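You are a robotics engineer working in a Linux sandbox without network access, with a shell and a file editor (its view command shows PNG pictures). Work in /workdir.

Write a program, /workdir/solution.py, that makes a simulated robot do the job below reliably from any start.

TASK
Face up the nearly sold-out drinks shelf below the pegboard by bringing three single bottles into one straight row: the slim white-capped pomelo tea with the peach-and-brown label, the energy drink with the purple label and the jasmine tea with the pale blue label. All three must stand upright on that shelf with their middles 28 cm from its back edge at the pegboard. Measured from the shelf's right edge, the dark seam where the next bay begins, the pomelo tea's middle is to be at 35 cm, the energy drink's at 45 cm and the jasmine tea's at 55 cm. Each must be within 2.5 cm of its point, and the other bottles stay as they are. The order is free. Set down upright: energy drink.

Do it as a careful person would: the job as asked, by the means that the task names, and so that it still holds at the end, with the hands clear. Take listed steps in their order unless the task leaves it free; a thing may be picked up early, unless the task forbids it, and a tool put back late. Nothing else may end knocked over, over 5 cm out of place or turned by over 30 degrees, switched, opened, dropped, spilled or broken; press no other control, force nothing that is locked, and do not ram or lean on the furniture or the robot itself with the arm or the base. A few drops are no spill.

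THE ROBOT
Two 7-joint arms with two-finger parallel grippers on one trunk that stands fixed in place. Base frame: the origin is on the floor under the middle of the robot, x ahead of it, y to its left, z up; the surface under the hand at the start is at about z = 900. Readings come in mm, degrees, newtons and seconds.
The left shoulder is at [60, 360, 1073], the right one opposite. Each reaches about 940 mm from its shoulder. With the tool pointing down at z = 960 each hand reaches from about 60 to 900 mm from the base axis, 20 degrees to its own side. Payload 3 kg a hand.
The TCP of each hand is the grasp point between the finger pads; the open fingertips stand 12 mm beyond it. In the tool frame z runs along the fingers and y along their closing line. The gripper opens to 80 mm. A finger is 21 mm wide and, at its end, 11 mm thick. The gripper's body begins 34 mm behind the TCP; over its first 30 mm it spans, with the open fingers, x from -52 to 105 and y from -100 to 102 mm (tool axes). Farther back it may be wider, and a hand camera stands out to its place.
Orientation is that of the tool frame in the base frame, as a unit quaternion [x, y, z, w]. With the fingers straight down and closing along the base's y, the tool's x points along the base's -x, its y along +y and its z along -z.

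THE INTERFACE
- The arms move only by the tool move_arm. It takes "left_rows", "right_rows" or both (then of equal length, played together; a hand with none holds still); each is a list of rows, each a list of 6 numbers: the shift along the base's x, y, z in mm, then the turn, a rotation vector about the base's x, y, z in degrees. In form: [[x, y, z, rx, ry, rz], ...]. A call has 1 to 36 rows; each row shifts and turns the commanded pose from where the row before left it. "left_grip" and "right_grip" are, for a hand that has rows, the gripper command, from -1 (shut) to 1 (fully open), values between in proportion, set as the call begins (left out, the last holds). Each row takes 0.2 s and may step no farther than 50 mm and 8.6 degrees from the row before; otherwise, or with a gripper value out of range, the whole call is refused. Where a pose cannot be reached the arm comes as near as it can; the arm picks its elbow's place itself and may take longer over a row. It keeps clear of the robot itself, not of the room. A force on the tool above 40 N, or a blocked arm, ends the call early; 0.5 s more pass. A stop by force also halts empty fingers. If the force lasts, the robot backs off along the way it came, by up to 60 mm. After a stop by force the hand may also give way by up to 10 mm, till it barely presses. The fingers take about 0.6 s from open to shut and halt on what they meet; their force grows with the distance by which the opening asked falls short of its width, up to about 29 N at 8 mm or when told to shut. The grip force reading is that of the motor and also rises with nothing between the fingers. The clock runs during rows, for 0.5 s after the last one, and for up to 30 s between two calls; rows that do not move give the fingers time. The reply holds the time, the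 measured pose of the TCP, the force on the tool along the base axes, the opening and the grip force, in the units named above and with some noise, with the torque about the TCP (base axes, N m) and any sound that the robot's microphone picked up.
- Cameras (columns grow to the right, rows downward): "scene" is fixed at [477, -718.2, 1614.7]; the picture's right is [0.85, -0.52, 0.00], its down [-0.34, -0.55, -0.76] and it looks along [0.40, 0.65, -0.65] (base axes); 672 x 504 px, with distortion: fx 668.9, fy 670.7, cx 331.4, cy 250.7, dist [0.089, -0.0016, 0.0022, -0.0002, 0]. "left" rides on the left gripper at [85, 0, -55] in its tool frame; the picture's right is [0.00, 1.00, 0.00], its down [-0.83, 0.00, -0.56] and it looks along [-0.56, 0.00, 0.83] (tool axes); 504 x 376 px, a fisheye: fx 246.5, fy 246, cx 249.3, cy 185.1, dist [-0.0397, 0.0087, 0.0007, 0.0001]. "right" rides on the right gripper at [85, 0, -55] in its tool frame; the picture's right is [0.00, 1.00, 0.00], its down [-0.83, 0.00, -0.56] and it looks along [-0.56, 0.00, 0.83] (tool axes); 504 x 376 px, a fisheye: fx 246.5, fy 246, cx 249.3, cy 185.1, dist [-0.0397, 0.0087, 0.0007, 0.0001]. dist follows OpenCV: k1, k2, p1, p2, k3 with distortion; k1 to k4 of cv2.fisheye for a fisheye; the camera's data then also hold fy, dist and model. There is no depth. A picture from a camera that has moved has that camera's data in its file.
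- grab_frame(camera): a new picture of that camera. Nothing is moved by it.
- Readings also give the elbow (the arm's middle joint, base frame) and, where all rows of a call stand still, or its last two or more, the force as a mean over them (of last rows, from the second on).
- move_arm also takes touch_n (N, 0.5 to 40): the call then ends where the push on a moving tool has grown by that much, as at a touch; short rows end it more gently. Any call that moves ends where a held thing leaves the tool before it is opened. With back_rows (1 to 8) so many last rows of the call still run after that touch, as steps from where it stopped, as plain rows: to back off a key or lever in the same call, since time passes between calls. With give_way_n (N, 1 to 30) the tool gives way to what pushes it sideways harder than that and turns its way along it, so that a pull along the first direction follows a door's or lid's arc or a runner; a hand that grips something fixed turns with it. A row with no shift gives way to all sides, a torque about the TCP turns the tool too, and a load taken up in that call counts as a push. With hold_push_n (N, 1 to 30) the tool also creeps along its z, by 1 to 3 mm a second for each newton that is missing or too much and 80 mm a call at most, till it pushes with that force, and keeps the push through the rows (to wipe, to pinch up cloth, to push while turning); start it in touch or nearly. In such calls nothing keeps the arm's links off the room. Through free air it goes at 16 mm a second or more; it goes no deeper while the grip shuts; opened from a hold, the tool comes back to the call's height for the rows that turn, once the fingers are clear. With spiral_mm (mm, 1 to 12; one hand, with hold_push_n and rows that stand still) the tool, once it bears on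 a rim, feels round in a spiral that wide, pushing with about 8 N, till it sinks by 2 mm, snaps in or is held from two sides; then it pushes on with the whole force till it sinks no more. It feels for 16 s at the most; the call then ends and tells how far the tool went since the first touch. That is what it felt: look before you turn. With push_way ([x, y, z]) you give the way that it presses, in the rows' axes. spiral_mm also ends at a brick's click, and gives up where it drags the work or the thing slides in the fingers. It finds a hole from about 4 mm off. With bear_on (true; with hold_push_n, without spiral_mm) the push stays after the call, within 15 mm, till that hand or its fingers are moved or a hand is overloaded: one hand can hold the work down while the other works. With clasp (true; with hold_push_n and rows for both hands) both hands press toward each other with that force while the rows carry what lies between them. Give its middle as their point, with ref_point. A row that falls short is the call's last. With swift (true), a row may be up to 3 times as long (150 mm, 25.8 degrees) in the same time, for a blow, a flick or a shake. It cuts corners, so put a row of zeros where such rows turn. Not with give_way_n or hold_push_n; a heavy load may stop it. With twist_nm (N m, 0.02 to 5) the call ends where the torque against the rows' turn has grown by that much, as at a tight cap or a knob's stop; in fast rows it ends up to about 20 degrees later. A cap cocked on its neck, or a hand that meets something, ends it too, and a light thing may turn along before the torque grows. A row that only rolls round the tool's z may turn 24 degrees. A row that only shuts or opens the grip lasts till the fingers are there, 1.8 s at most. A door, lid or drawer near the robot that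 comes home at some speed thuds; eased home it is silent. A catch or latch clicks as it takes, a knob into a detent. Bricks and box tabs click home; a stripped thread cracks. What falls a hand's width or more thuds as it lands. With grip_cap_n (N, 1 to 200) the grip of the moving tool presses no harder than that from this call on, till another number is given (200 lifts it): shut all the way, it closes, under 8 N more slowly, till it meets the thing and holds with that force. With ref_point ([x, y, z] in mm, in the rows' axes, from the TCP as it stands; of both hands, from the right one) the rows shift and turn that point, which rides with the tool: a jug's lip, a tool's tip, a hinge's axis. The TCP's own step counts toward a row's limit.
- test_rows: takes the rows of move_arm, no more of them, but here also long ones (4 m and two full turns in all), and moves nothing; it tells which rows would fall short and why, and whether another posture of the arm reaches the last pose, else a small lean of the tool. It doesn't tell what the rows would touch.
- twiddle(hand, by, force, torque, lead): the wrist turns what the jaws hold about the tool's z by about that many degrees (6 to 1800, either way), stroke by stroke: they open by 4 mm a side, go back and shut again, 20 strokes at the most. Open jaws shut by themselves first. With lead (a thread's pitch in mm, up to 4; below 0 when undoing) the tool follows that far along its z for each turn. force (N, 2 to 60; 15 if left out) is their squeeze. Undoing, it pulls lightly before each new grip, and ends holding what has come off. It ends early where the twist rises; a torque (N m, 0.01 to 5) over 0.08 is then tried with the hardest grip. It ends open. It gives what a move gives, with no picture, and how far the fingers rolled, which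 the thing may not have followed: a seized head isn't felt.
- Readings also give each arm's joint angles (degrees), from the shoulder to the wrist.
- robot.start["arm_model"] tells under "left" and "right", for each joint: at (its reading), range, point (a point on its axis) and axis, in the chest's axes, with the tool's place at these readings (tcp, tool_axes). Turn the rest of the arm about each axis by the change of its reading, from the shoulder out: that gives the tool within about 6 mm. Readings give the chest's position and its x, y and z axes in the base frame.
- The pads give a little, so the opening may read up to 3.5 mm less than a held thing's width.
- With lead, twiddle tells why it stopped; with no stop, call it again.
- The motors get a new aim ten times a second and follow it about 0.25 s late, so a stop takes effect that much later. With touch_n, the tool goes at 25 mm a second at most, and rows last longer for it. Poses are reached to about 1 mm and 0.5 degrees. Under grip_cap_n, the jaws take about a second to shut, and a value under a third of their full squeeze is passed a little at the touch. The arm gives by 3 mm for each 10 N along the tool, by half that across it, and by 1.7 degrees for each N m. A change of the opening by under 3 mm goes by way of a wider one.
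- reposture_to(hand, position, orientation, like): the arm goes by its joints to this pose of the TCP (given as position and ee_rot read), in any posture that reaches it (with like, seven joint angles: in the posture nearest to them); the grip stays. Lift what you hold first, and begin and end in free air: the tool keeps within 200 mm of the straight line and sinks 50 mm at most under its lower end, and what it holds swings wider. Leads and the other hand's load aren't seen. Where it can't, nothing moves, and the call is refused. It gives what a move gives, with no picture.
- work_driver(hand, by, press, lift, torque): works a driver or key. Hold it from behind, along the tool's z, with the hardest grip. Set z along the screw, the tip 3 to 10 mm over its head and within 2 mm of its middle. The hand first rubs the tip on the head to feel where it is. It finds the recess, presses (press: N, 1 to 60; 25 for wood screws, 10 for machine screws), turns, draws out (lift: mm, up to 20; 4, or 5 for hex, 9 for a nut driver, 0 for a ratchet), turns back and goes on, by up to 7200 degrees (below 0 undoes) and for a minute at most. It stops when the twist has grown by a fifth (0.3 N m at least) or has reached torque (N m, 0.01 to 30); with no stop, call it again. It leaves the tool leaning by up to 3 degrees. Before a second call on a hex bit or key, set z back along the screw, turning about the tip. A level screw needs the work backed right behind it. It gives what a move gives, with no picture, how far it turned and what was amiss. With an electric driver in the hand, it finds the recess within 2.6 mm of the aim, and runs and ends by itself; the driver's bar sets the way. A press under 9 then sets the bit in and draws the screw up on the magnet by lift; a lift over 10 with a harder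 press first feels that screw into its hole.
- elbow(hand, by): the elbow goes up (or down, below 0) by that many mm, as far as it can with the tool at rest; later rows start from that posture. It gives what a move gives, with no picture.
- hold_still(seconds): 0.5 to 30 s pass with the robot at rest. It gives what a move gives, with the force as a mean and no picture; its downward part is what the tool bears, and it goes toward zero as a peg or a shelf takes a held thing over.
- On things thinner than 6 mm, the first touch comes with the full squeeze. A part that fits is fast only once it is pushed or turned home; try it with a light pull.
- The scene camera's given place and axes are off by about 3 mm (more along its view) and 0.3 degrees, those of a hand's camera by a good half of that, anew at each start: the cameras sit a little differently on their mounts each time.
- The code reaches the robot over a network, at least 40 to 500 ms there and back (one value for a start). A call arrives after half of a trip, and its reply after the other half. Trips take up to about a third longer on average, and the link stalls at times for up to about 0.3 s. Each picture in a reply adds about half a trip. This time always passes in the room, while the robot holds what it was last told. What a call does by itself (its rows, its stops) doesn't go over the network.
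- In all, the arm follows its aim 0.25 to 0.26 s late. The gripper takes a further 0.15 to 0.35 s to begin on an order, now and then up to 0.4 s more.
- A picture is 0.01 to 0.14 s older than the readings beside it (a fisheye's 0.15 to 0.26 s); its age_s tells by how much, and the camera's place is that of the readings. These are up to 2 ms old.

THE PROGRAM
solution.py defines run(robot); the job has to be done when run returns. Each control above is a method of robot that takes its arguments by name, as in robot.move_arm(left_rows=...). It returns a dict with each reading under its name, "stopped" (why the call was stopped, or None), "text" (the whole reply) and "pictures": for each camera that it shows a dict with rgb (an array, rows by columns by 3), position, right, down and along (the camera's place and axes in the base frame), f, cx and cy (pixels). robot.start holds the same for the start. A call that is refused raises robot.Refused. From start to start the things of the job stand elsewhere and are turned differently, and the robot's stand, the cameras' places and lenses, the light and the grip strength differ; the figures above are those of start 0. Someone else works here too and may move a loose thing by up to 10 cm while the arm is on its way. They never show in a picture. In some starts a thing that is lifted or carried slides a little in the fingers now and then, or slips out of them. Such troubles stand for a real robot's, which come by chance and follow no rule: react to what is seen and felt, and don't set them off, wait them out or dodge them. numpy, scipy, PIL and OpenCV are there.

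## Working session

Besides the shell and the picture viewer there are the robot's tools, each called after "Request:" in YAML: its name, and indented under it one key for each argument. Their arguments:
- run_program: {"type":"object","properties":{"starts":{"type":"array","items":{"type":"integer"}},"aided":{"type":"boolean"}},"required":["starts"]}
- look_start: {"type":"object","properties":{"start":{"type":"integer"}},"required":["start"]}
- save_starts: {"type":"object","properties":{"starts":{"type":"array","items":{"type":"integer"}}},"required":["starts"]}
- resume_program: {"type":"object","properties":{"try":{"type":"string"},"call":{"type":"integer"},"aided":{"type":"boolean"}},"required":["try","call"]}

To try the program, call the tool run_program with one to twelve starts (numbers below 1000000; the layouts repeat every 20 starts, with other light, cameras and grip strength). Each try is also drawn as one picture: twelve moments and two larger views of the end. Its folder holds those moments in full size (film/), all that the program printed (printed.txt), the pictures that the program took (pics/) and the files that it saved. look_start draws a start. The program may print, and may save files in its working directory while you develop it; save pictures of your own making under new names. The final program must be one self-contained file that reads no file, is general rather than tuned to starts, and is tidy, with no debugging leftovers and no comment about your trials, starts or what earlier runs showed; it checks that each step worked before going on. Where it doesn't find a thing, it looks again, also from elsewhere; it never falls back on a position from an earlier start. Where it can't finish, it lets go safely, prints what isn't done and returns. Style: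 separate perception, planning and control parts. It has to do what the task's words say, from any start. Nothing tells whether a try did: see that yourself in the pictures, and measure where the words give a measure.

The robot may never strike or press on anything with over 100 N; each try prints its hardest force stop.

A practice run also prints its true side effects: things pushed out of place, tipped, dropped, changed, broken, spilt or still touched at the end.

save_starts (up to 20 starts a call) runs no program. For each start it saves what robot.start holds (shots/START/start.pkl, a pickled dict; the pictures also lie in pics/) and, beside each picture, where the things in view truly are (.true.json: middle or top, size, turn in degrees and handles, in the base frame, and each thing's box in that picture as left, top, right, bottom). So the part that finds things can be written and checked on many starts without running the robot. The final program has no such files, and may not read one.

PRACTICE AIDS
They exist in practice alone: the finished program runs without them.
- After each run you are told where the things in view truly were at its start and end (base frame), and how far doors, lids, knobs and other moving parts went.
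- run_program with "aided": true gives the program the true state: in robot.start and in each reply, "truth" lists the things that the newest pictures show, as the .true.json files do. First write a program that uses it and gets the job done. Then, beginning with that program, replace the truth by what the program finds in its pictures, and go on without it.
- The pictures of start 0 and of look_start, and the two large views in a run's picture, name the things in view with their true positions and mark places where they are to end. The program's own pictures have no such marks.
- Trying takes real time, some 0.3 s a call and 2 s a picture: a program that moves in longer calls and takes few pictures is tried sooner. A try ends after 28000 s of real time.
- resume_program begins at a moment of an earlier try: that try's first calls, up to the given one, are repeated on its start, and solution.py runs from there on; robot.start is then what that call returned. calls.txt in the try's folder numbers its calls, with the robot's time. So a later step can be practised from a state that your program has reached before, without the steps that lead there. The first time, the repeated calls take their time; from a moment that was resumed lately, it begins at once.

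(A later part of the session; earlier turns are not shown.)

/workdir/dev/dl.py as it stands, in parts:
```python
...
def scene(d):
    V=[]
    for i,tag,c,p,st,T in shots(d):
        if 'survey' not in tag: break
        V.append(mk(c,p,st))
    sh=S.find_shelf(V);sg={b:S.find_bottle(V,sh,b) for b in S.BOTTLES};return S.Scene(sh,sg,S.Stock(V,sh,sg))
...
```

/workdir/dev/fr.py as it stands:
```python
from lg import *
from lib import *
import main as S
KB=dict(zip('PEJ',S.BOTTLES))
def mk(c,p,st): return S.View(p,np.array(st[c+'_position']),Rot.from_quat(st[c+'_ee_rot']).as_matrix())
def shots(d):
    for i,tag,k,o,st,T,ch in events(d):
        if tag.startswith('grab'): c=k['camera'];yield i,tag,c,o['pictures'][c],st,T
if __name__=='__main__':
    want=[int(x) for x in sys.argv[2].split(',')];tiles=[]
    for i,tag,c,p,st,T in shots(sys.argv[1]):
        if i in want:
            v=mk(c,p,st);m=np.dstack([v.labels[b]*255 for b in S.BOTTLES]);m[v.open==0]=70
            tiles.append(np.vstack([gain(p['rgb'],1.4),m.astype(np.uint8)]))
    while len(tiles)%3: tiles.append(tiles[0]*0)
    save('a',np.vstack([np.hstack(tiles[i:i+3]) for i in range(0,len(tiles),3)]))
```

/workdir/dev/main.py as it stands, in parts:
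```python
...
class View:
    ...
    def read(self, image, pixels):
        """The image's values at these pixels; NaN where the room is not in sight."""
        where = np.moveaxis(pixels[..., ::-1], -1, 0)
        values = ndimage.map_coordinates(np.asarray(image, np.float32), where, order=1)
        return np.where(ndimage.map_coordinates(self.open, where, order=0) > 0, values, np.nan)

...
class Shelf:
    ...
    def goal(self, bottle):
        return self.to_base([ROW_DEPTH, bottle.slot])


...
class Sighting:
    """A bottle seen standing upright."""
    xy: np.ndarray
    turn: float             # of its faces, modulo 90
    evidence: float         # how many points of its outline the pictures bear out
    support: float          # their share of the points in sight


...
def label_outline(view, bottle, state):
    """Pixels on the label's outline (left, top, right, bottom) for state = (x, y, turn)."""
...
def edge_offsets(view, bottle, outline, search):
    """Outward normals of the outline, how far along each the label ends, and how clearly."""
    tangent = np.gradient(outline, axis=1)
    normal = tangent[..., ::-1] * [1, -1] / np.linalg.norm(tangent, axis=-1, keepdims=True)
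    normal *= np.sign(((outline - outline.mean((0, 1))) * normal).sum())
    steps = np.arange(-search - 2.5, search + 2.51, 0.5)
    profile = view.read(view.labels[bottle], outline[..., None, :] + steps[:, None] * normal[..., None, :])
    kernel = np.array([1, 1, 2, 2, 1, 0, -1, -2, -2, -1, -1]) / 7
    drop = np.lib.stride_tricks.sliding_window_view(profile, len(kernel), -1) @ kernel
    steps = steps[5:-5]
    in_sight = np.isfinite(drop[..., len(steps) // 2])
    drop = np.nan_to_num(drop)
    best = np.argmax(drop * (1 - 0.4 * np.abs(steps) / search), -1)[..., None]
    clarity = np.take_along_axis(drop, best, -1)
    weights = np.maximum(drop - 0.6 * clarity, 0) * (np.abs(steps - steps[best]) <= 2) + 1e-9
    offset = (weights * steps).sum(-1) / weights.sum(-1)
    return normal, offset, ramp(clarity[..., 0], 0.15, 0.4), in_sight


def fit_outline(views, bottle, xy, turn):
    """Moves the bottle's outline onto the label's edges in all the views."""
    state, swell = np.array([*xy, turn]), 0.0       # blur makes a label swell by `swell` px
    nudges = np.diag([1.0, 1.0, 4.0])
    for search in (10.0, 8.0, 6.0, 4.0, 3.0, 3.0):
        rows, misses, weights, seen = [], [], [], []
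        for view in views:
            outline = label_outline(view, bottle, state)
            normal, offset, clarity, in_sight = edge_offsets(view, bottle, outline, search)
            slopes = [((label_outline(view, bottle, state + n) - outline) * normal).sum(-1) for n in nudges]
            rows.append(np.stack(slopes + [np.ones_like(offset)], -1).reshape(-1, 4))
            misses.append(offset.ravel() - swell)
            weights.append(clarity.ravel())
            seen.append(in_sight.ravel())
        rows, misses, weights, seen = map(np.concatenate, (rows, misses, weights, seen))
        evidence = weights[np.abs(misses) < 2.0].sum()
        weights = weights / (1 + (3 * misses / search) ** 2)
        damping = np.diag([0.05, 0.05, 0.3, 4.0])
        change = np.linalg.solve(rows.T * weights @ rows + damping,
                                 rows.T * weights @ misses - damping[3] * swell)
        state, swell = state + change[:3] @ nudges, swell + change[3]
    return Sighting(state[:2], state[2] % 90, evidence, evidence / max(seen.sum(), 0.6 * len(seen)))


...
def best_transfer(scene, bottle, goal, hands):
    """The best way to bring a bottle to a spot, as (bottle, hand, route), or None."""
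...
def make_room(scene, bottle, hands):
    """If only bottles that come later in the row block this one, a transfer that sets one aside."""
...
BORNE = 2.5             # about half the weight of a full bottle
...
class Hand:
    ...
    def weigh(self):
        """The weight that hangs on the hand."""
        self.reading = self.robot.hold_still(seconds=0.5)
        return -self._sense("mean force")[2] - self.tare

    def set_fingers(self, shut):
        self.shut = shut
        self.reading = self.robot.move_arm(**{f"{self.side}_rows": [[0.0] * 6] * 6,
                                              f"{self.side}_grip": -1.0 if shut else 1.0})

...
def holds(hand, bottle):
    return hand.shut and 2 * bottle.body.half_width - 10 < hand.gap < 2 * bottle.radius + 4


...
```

```bash
cd /workdir/dev; sed -n 431,900p main.py
```

```text
# A pose is (x, y, z, yaw, tilt): the TCP, and where the fingers point, with the camera on top.
TRANSIT_Z = SHELF_Z + STOCK_HEIGHT + 72.0   # a hand at this height passes over the stock
TRANSIT_TILT = 15.0
LIFT = 20.0             # a bottle is carried this far above the shelf
SHORTFALL = 7.0         # the TCP stops short of the bottle's axis, to keep the palm off it
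RETREAT = 75.0          # takes the open fingers clear of a bottle
SIDINGS = (830.0, 660.0)    # from the seam to spots in line with the row where a bottle can wait
LEAST_ROOM = 3.0
LEAST_JOINT_MARGIN = 2.0

# Balls (x, y, z, radius in the tool frame) that cover the open hand, its camera and the wrist.
HAND_BALLS = np.array(
    [(0, side * y, z, radius) for side in (-1, 1) for y, z, radius in (
        (45, 6, 8), (48, -10, 9), (55, -24, 12),
        (87, -49, 15), (58, -49, 15), (29, -49, 15), (72, -70, 30), (65, -105, 35))]
    + [(0, 0, -49, 15), (85, 0, -55, 25)] + [(0, 0, -z, 50) for z in range(110, 271, 40)], float)


def tool_axes(poses):
    """The tool's x, y and z as the columns of a matrix, for each pose."""
    yaw, tilt = poses[..., 3], np.radians(poses[..., 4])
    along = at_height(heading(yaw) * np.cos(tilt)[..., None], -np.sin(tilt))
    closing = at_height(heading(yaw - 90), 0.0)
    return np.stack([np.cross(closing, along), closing, along], -1)


def facing_pose(middle, yaw, back, z, tilt=0.0):
    """The pose `back` behind the grip on a bottle at `middle`; takes arrays of each too."""
    xy = middle - np.asarray(SHORTFALL + back)[..., None] * heading(yaw)
    return np.stack(np.broadcast_arrays(xy[..., 0], xy[..., 1], z, yaw, tilt), -1)


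class ArmModel:
    """The kinematics of one arm, for many postures at once."""

    def __init__(self, start, side):
        model, chest = start["arm_model"][side], np.array(start["chest axes"])
        self.zero, self.limits = np.array(model["at"]), np.array(model["range"])
        self.points = np.array(model["point"]) @ chest + start["chest position"]
        self.axes = np.array(model["axis"]) @ chest
        self.axes /= np.linalg.norm(self.axes, axis=1, keepdims=True)
        self.tcp = np.array(model["tcp"]) @ chest + start["chest position"]
        self.tool = Rotation.from_matrix((np.array(model["tool_axes"]) @ chest).T).as_matrix()
        self.plate = 85.0 if side == "right" else -85.0     # the forearm meets the wrist from one side

    def forward(self, joints):
        """The TCP, the tool's axes, and a point and the axis of each joint."""
        turn, shift, points, axes = np.eye(3)[None], np.zeros((len(joints), 3)), [], []
        for point, axis, angles in zip(self.points, self.axes, np.radians(joints - self.zero).T):
            points.append(turn @ point + shift)
            turn = turn @ Rotation.from_rotvec(angles[:, None] * axis).as_matrix()
            axes.append(turn @ axis)
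            shift = points[-1] - turn @ point
        return turn @ self.tcp + shift, turn @ self.tool, np.stack(points, 1), np.stack(axes, 1)

    def follow(self, joints, poses):
        """The least change of the joints that reaches nearby poses, and whether it does."""
        lever, wanted = 300.0, tool_axes(poses)
        for _ in range(3):
            tcp, frame, points, axes = self.forward(joints)
            turn = Rotation.from_matrix(wanted @ frame.swapaxes(1, 2)).as_rotvec()
            error = np.hstack([(poses[:, :3] - tcp) / lever, turn])
            rates = np.concatenate([np.cross(axes, tcp[:, None] - points) / lever, axes], -1)
            gram = rates.swapaxes(1, 2) @ rates + 1e-3 * np.eye(6)
            joints = joints + np.degrees(rates @ np.linalg.solve(gram, error[..., None]))[..., 0]
        return joints, np.linalg.norm(error, axis=1) < 0.004

    def margin(self, joints):
        return np.minimum(joints - self.limits[:, 0], self.limits[:, 1] - joints).min(1)

    def balls(self, joints, held=None):
        """Balls (x, y, z, radius) that cover the arm from the elbow on, and a held bottle."""
        tcp, frame, points, axes = self.forward(joints)
        local = HAND_BALLS if held is None else np.vstack([HAND_BALLS, (0, 0, SHORTFALL, held.radius)])
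        elbow, wrist = points[:, 3], points[:, 5]
        forearm = [elbow + share * (wrist - elbow) for share in np.linspace(0, 1, 5)]
        forearm.append(wrist + self.plate * axes[:, 5])
        centres = np.hstack([tcp[:, None] + local[:, :3] @ frame.swapaxes(1, 2), np.stack(forearm, 1)])
        return at_height(centres, np.r_[local[:, 3], np.full(len(forearm), 58.0)])


def clearance(balls, scene, bottle, idle_arm):
    """The least room between each set of balls and everything but the bottle itself."""
    xy, height, radius = balls[..., :2], balls[..., 2] - SHELF_Z, balls[..., 3]
    beside = scene.stock.distance(xy)
    for other, sighting in scene.sightings.items():
        if other is not bottle:
            beside = np.minimum(beside, np.linalg.norm(xy - sighting.xy, axis=-1) - other.radius)
    to_stock = np.hypot(np.maximum(beside, 0), np.maximum(height - STOCK_HEIGHT, 0))
    depth, along = np.moveaxis(scene.shelf.from_base(xy), -1, 0)
    # Fittings overhang the shelf at both ends of the bay.
    to_ends = np.maximum(np.minimum(along, BAY_LENGTH - 120 - along), depth - SHELF_DEPTH - 50)
    to_arm = (cdist(balls[..., :3].reshape(-1, 3), idle_arm[:, :3]) - idle_arm[:, 3] - 15).min(1)
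    return (np.min([to_stock, to_ends, to_arm.reshape(depth.shape), depth, height], 0) - radius).min(-1)


class Route(NamedTuple):
    """The poses of one transfer, in order."""
    over: np.ndarray        # above the stock, before the bottle
    front: np.ndarray       # straight below, at the height of the grip
    grip: np.ndarray
    lifted: np.ndarray
    drawn: np.ndarray       # the bottle drawn out from among its neighbours
    above: np.ndarray       # above its place in the row
    placed: np.ndarray
    clear: np.ndarray
    risen: np.ndarray


def candidate_routes(scene, bottle, goal):
    """Routes (route, pose, 5) that keep the bottle over the shelf, and what each costs."""
    pick, z = scene.sightings[bottle].xy, SHELF_Z + bottle.grip_height
    pick_yaw, place_yaw, standoff, draw = np.array(list(product(
        scene.shelf.yaw + np.arange(-66.0, 67.0, 6.0), scene.shelf.yaw + np.arange(-24.0, 25.0, 8.0),
        (150.0, 80.0), (0.0, 50.0, 100.0, 150.0)))).T
    routes = np.stack(Route(
        over=facing_pose(pick, pick_yaw, standoff, TRANSIT_Z, TRANSIT_TILT),
        front=facing_pose(pick, pick_yaw, standoff, z),
        grip=facing_pose(pick, pick_yaw, 0.0, z),
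        lifted=facing_pose(pick, pick_yaw, 0.0, z + LIFT),
        drawn=facing_pose(pick, pick_yaw, draw, z + LIFT),
        above=facing_pose(goal, place_yaw, 0.0, z + LIFT),
        placed=facing_pose(goal, place_yaw, 0.0, z),
        clear=facing_pose(goal, place_yaw, RETREAT, z),
        risen=facing_pose(goal, place_yaw, RETREAT, TRANSIT_Z, TRANSIT_TILT)), 1)
    drawn = pick - draw[:, None] * heading(pick_yaw)
    usable = (draw == 0) | (scene.shelf.from_base(drawn)[:, 0] < ROW_DEPTH + 20)
    carried = draw + np.linalg.norm(goal - drawn, axis=1)
    costs = carried / 40 + np.abs(place_yaw - pick_yaw) / 15 - standoff / 10
    return routes[usable], costs[usable]


def play_leg(model, joints, start, end, held, room_for):
    """Follows straight moves on the model; gives the last joints, the least room and joint margin."""
    room, margin = np.full((2, len(joints)), np.inf)
    steps = int(np.linalg.norm((end - start) * [1, 1, 1, 4, 4], axis=1).max() / 20) + 1
    for share in np.arange(1, steps + 1) / steps:
        joints, reached = model.follow(joints, start + share * (end - start))
        margin = np.minimum(margin, np.where(reached, model.margin(joints), 0))
        room = np.minimum(room, room_for(model.balls(joints, held)))
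    return joints, room, margin


def best_route(scene, bottle, goal, hand, idle_hand):
    """The cheapest route that the hand can take, as (cost, route), or None."""
    routes, costs = candidate_routes(scene, bottle, goal)
    idle_arm = idle_hand.model.balls(idle_hand.joints[None])[0]
    room_for = partial(clearance, scene=scene, bottle=bottle, idle_arm=idle_arm)
    joints, start = np.tile(hand.joints, (len(routes), 1)), np.tile(hand.pose, (len(routes), 1))
    for leg, name in enumerate(Route._fields):
        held = bottle if name in ("lifted", "drawn", "above", "placed") else None
        # Routes that have been alike so far are played only once.
        _, one, alike = np.unique(routes[:, :leg + 1], axis=0, return_index=True, return_inverse=True)
        played = play_leg(hand.model, joints[one], start[one], routes[one, leg], held, room_for)
        joints, room, margin = (values[alike.ravel()] for values in played)
        costs = costs + np.maximum(30 - room, 0) ** 2 / 30 + np.maximum(20 - margin, 0) ** 2 / 40
        keep = (room > LEAST_ROOM) & (margin > LEAST_JOINT_MARGIN)
        if not keep.any():
            return None
        routes, costs, joints, start = routes[keep], costs[keep], joints[keep], routes[keep, leg]
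    return costs.min(), Route(*routes[np.argmin(costs)])


def best_transfer(scene, bottle, goal, hands):
    """The best way to bring a bottle to a spot, as (bottle, hand, route), or None."""
    options = [(*found, hand) for hand, idle_hand in (hands, hands[::-1])
               if (found := best_route(scene, bottle, goal, hand, idle_hand))]
    if not options:
        return None
    _, route, hand = min(options, key=lambda option: option[0])
    return bottle, hand, route


def make_room(scene, bottle, hands):
    """If only bottles that come later in the row block this one, a transfer that sets one aside."""
    goal, later = scene.shelf.goal(bottle), BOTTLES[BOTTLES.index(bottle) + 1:]
    alone = replace(scene, sightings={b: s for b, s in scene.sightings.items() if b not in later})
    if not best_transfer(alone, bottle, goal, hands):
        return None
    for other, along in zip(reversed(later), SIDINGS):
        if other in scene.sightings:
            xy, siding = scene.sightings[other].xy, scene.shelf.to_base([ROW_DEPTH, along])
            near = np.linalg.norm([goal - xy, scene.sightings[bottle].xy - xy], axis=1).min() < 240
            if near and np.linalg.norm(xy - siding) > ALLOWED_ERROR:
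                if plan := best_transfer(scene, other, siding, hands):
                    return plan
    return None


def plan_transfer(scene, hands):
    """The next transfer toward the finished row, or None if none is needed or possible."""
    for bottle in scene.out_of_place:
        plan = best_transfer(scene, bottle, scene.shelf.goal(bottle), hands)
        if plan := plan or make_room(scene, bottle, hands):
            return plan
    return None


# ======================================================================================
# Control
# ======================================================================================

# Each hand rests above the table before the shelf, in a posture from which it can turn level.
REST = {"right": (500.0, -340.0, 1215.0, -22.0, 20.0), "left": (500.0, 320.0, 1215.0, 22.0, 20.0)}
REST_POSTURE = (0.0, -38.0, 0.0, 153.0, -95.0, 22.0, -75.0)
# Further places to look from, taken in turn until everything is found.
LOOKOUTS = (("right", (500.0, -110.0, 1215.0, 0.0, 27.0)), ("left", (500.0, 110.0, 1215.0, 0.0, 27.0)),
            ("right", (620.0, -300.0, 1200.0, -18.0, 25.0)), ("left", (620.0, 200.0, 1200.0, 10.0, 25.0)))

TOUCH = 3.5             # a change of force that counts as a contact
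BORNE = 2.5             # about half the weight of a full bottle
LAST_LOOK = 65.0        # distance from the grip at which the bottle is measured last
MOVED = 15.0            # a bottle found this far from where it was calls for a new plan
MOST_TRANSFERS = 20


class Hindered(Exception):
    """A step did not work out."""


class Hand:
    """One arm with its gripper and its camera."""

    def __init__(self, robot, side):
        self.robot, self.side, self.reading = robot, side, robot.start
        self.model = ArmModel(robot.start, side)
        self.shut = False
        self.tare = 0.0

    def _sense(self, name):
        return np.array(self.reading[f"{self.side}_{name}"], float)

    @property
    def position(self):
        return self._sense("position")

    @property
    def axes(self):
        return Rotation.from_quat(self._sense("ee_rot")).as_matrix()

    @property
    def pose(self):
        x, y, z = self.axes[:, 2]
        return np.r_[self.position, np.degrees([np.arctan2(y, x), np.arctan2(-z, np.hypot(x, y))])]

    @property
    def joints(self):
        return self._sense("joint angles")

    @property
    def gap(self):
        return float(self._sense("finger_gap"))

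    def look(self):
        picture = self.robot.grab_frame(camera=self.side)["pictures"][self.side]
        return View(picture, self.position, self.axes)

    def weigh(self):
        """The weight that hangs on the hand."""
        self.reading = self.robot.hold_still(seconds=0.5)
        return -self._sense("mean force")[2] - self.tare

    def set_fingers(self, shut):
        self.shut = shut
        self.reading = self.robot.move_arm(**{f"{self.side}_rows": [[0.0] * 6] * 6,
                                              f"{self.side}_grip": -1.0 if shut else 1.0})

    def step(self, shift, turn=(0.0, 0.0, 0.0), pace=24.0, touch=None):
        """Shifts and turns the tool with a soft start and end; gives why it stopped, or None."""
        count = min(int(max(np.linalg.norm(shift) / pace, np.linalg.norm(turn) / 4.0)) + 2, 34)
        shares = np.r_[np.diff(0.5 - 0.5 * np.cos(np.linspace(0, np.pi, count + 1))), 0.0, 0.0]
        guard = {} if touch is None else {"touch_n": touch}
        rows = np.outer(shares, np.r_[shift, turn]).tolist()
        self.reading = self.robot.move_arm(**{f"{self.side}_rows": rows}, **guard)
        return self.reading["stopped"]

    def go(self, pose, **manner):
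        """Moves straight to a pose and checks that the tool got there."""
        pose = np.asarray(pose, float)
        turn = Rotation.from_matrix(tool_axes(pose) @ self.axes.T).as_rotvec(degrees=True)
        stopped = self.step(pose[:3] - self.position, turn, **manner)
        if stopped or np.linalg.norm(pose[:3] - self.position) > 6.0:
            raise Hindered(f"the {self.side} hand did not reach its aim ({stopped or 'it fell short'})")

    def unfold(self):
        """From any place above the shelf, rises and draws back to where the wrist can swing."""
        rest = np.array(REST[self.side][:3])
        for aim in (np.r_[self.position[:2], rest[2] + 35], rest + [-50, 0, 35]):
            if stopped := self.step(aim - self.position):
                raise Hindered(f"the {self.side} hand cannot draw back ({stopped})")
        self.take_rest_posture()
        self.set_fingers(shut=False)

    def take_rest_posture(self):
        pose = np.array(REST[self.side])
        self.reading = self.robot.reposture_to(
            hand=self.side, position=pose[:3].tolist(), like=list(REST_POSTURE),
            orientation=Rotation.from_matrix(tool_axes(pose)).as_quat().tolist())
        self.go(pose)

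    def rest(self):
        """Rises above the stock and returns to the rest pose."""
        if self.position[2] < TRANSIT_Z - 10:
            self.go(np.r_[self.position[:2], TRANSIT_Z, self.pose[3], TRANSIT_TILT])
        self.go(REST[self.side])
        if np.abs(self.joints - REST_POSTURE).max() > 45.0:
            self.take_rest_posture()


def survey(hands, shelf=None, thorough=False):
    """Looks from both rests, and from lookouts till all is found (from each one if thorough)."""
    views, sightings = [hand.look() for hand in hands], {}
    for side, pose in LOOKOUTS:
        hand = next(hand for hand in hands if hand.side == side)
        hand.go(pose)
        views.append(hand.look())
        hand.rest()
        shelf = shelf or find_shelf(views)
        if shelf:
            sightings = {b: found for b in BOTTLES if (found := find_bottle(views, shelf, b))}
            if len(sightings) == len(BOTTLES) and not thorough:
                break
    if shelf is None:
        raise Hindered("the shelf's back edge and seam are not in sight")
    return Scene(shelf, sightings, Stock(views, shelf, sightings))


def check_scene(hand, scene, bottle):
    """Measures the bottle anew, and makes sure that no bottle in sight has been moved."""
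    view = hand.look()
    for other, old in scene.sightings.items():
        if other is not bottle and label_scores(view, other, old.xy[None])[0] < 0.3:
            new = find_bottle([view], scene.shelf, other, old.xy)
            if new and np.linalg.norm(new.xy - old.xy) > 2 * MOVED:
                raise Hindered(f"the {other.name} has been moved")
    new = find_bottle([view], scene.shelf, bottle, scene.sightings[bottle].xy)
    if new is None or np.linalg.norm(new.xy - scene.sightings[bottle].xy) > MOVED:
        raise Hindered("it is not where it stood")
    return new


def approach(hand, scene, bottle, route):
    """Brings the open hand close before the bottle, looking on the way; gives the grip pose."""
    _, _, z, yaw, _ = route.grip
    hand.go(route.over)
    check_scene(hand, scene, bottle)
    hand.go(route.front, touch=TOUCH)
    sighting = check_scene(hand, scene, bottle)
    hand.go(facing_pose(sighting.xy, yaw, LAST_LOOK, z), touch=TOUCH)
    hand.tare += hand.weigh()
    sighting = check_scene(hand, scene, bottle)
    grip = facing_pose(sighting.xy, yaw, 0.0, z)
    if abs((grip[:2] - hand.position[:2]) @ heading(yaw + 90)) > 3.0:
        hand.go(facing_pose(sighting.xy, yaw, LAST_LOOK, z), touch=TOUCH)
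    return grip


def holds(hand, bottle):
    return hand.shut and 2 * bottle.body.half_width - 10 < hand.gap < 2 * bottle.radius + 4


def carry(hand, bottle, grip, route):
    """Takes the bottle and brings it above its place, checking that it hangs in the hand."""
    hand.go(grip, touch=TOUCH)
    hand.set_fingers(shut=True)
    if not holds(hand, bottle):
        raise Hindered("the fingers did not close round it")
    lifted = grip + [0, 0, LIFT, 0, 0]
    legs = [(lifted, {"pace": 4.0}), (route.drawn, {"touch": TOUCH}), (route.above, {"touch": TOUCH})]
    if np.allclose(route.drawn, route.lifted):
        del legs[1]
    for pose, manner in legs:
        hand.go(pose, **manner)
        if not holds(hand, bottle) or hand.weigh() < BORNE:
            raise Hindered("it has slipped")


def let_go(hand, bottle):
    """Lowers a held bottle until the shelf bears it, then opens the fingers and draws back."""
    if holds(hand, bottle) and hand.weigh() > BORNE:
        lowest = SHELF_Z + bottle.grip_height - 6.0
        hand.step([0, 0, lowest - hand.position[2]], pace=2.0, touch=3.0)
        for _ in range(5):
            if hand.weigh() < BORNE:
                break
            hand.step([0, 0, -0.6])
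    hand.set_fingers(shut=False)
    if hand.gap < 77.0:
        hand.set_fingers(shut=False)
    hand.step(-RETREAT * hand.axes[:, 2], pace=10.0)


def transfer(hand, scene, bottle, route):
    """Brings one bottle to its place. Whatever happens, it ends on the shelf and the hand at rest."""
    try:
        grip = approach(hand, scene, bottle, route)
        try:
            carry(hand, bottle, grip, route)
        finally:
            let_go(hand, bottle)
    except Hindered as trouble:
        print(f"{bottle.name}: {trouble}; looking again")
    finally:
        hand.rest()


def report(scene):
    for bottle in BOTTLES:
        if bottle not in scene.sightings:
            print(f"NOT DONE: the {bottle.name} is not to be seen upright on the shelf")
        else:
            verdict = "done" if scene.error(bottle) <= ALLOWED_ERROR else "NOT DONE"
            print(f"{verdict}: the {bottle.name} stands {scene.error(bottle):.0f} mm from its point")


def run(robot):
    hands = (Hand(robot, "right"), Hand(robot, "left"))
    try:
        for hand in hands:
            hand.unfold()
        scene = survey(hands)
        for _ in range(MOST_TRANSFERS):
            plan = plan_transfer(scene, hands)
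            if plan is None and scene.out_of_place:
                scene = survey(hands, scene.shelf, thorough=True)
                plan = plan_transfer(scene, hands)
            if plan is None:
                break
            bottle, hand, route = plan
            transfer(hand, scene, bottle, route)
            scene = survey(hands, scene.shelf)
        report(scene)
    except (Hindered, robot.Refused) as trouble:
        print(f"NOT DONE: the row is unfinished or unchecked, because {trouble}")
```

```bash
cd /workdir/dev && cp main.py main_before_tidy.py && python3 - <<'EOF'
s=open('main.py').read()
def rep(a,b):
    global s
    assert s.count(a)==1,(a,s.count(a))
    s=s.replace(a,b)
rep("""    profile = view.read(view.labels[bottle], outline[..., None, :] + steps[:, None] * normal[..., None, :])
""","""    probes = outline[..., None, :] + steps[:, None] * normal[..., None, :]
    profile = view.read(view.labels[bottle], probes)
""")
rep("""            slopes = [((label_outline(view, bottle, state + n) - outline) * normal).sum(-1) for n in nudges]
""","""            slopes = [((label_outline(view, bottle, state + nudge) - outline) * normal).sum(-1)
                      for nudge in nudges]
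""")
rep("""LOOKOUTS = (("right", (500.0, -110.0, 1215.0, 0.0, 27.0)), ("left", (500.0, 110.0, 1215.0, 0.0, 27.0)),
            ("right", (620.0, -300.0, 1200.0, -18.0, 25.0)), ("left", (620.0, 200.0, 1200.0, 10.0, 25.0)))
""","""LOOKOUTS = (("right", (500.0, -110.0, 1215.0, 0.0, 27.0)),
            ("left", (500.0, 110.0, 1215.0, 0.0, 27.0)),
            ("right", (620.0, -300.0, 1200.0, -18.0, 25.0)),
            ("left", (620.0, 200.0, 1200.0, 10.0, 25.0)))
""")
rep("""    turn: float             # of its faces, modulo 90
""","")
rep("""    return Sighting(state[:2], state[2] % 90, evidence, evidence / max(seen.sum(), 0.6 * len(seen)))
""","""    return Sighting(state[:2], evidence, evidence / max(seen.sum(), 0.6 * len(seen)))
""")
rep("""        plan = best_transfer(scene, bottle, scene.shelf.goal(bottle), hands)
        if plan := plan or make_room(scene, bottle, hands):
            return plan
""","""        goal = scene.shelf.goal(bottle)
        plan = best_transfer(scene, bottle, goal, hands) or make_room(scene, bottle, hands)
        if plan:
            return plan
""")
rep("""    above: np.ndarray       # above its place in the row
""","""    above: np.ndarray       # above the spot where it is to stand
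""")
rep("""    if holds(hand, bottle) and hand.weigh() > BORNE:
""","""    if hand.shut and hand.weigh() > BORNE:
""")
rep("""    if hand.gap < 77.0:
        hand.set_fingers(shut=False)
""","""    if hand.gap < 77.0:     # the gripper can be late: give it time to finish
        hand.set_fingers(shut=False)
""")
open('main.py','w').write(s)
EOF
awk 'length>104{print FILENAME": "FNR": "length}' main.py; grep -n "\.turn" main.py; python3 -m pyflakes main.py 2>&1 | head; python3 -c "import ast;ast.parse(open('main.py').read())"; cat tail.py; cat main.py tail.py > ../solution.py; grep -n "turn" dl.py ev.py fr.py lg.py | head
```

```text
python3.13: No module named pyflakes
# ---- development recorder (not part of the final program) ----
import pickle as _pickle
_LOG = []
class _Recorder:
    def __init__(s, robot):
        s._r, s.start, s.Refused = robot, robot.start, robot.Refused
        _LOG.append(("start", {}, robot.start))
    def __getattr__(s, name):
        def call(**k):
            import sys
            f = sys._getframe(1); st = []
            while f and f.f_code.co_name != "run": st.append(f.f_code.co_name); f = f.f_back
            o = getattr(s._r, name)(**k)
            _LOG.append((name + ":" + "<".join(st), k, o))
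            return o
        return call
_run, _transfer = run, transfer
def transfer(hand, scene, bottle, route):
    _LOG.append(("plan", dict(side=hand.side, bottle=bottle.name, route=np.array(route), corner=scene.shelf.corner, yaw=scene.shelf.yaw,
                 seen={b.name: (s.xy, s.turn, s.support) for b, s in scene.sightings.items()}), {}))
    _transfer(hand, scene, bottle, route)
def run(robot):
    try: _run(_Recorder(robot))
    finally: _pickle.dump(_LOG, open("log.pkl", "wb"))
dl.py:9:    sh=S.find_shelf(V);sg={b:S.find_bottle(V,sh,b) for b in S.BOTTLES};return S.Scene(sh,sg,S.Stock(V,sh,sg))
dl.py:25:    return ok,f"{seed} {b.name[0]} when{when} corner{sc.shelf.corner} at{where[0]} gap{where[1]:.0f} {log} {time.time()-t0:.0f}s"
ev.py:14:            e=s.xy-T[k][:2];E[k,'survey'].append([*e,(s.turn-T[k][3]+45)%90-45 if k!='J' else 0,s.support*100])
ev.py:28:            u=c0-v.position[:2];u/=np.linalg.norm(u);e=s.xy-c0;E[k,n].append([e@u,e@[-u[1],u[0]],(s.turn-T[k][3]+45)%90-45 if k!='J' else 0,s.support*100])
fr.py:5:def mk(c,p,st): return S.View(p,np.array(st[c+'_position']),Rot.from_quat(st[c+'_ee_rot']).as_matrix())
```

```bash
cd /workdir/dev && sed -i 's/(s.xy, s.turn, s.support)/(s.xy, 0.0, s.support)/' tail.py && sed -i 's/s\.turn/0.0/g' ev.py && cat main.py tail.py > ../solution.py && python3 -c "
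import importlib.util as u
sp=u.spec_from_file_location('s','/workdir/solution.py');m=u.module_from_spec(sp);sp.loader.exec_module(m);print('ok')"
```

```text
ok
```

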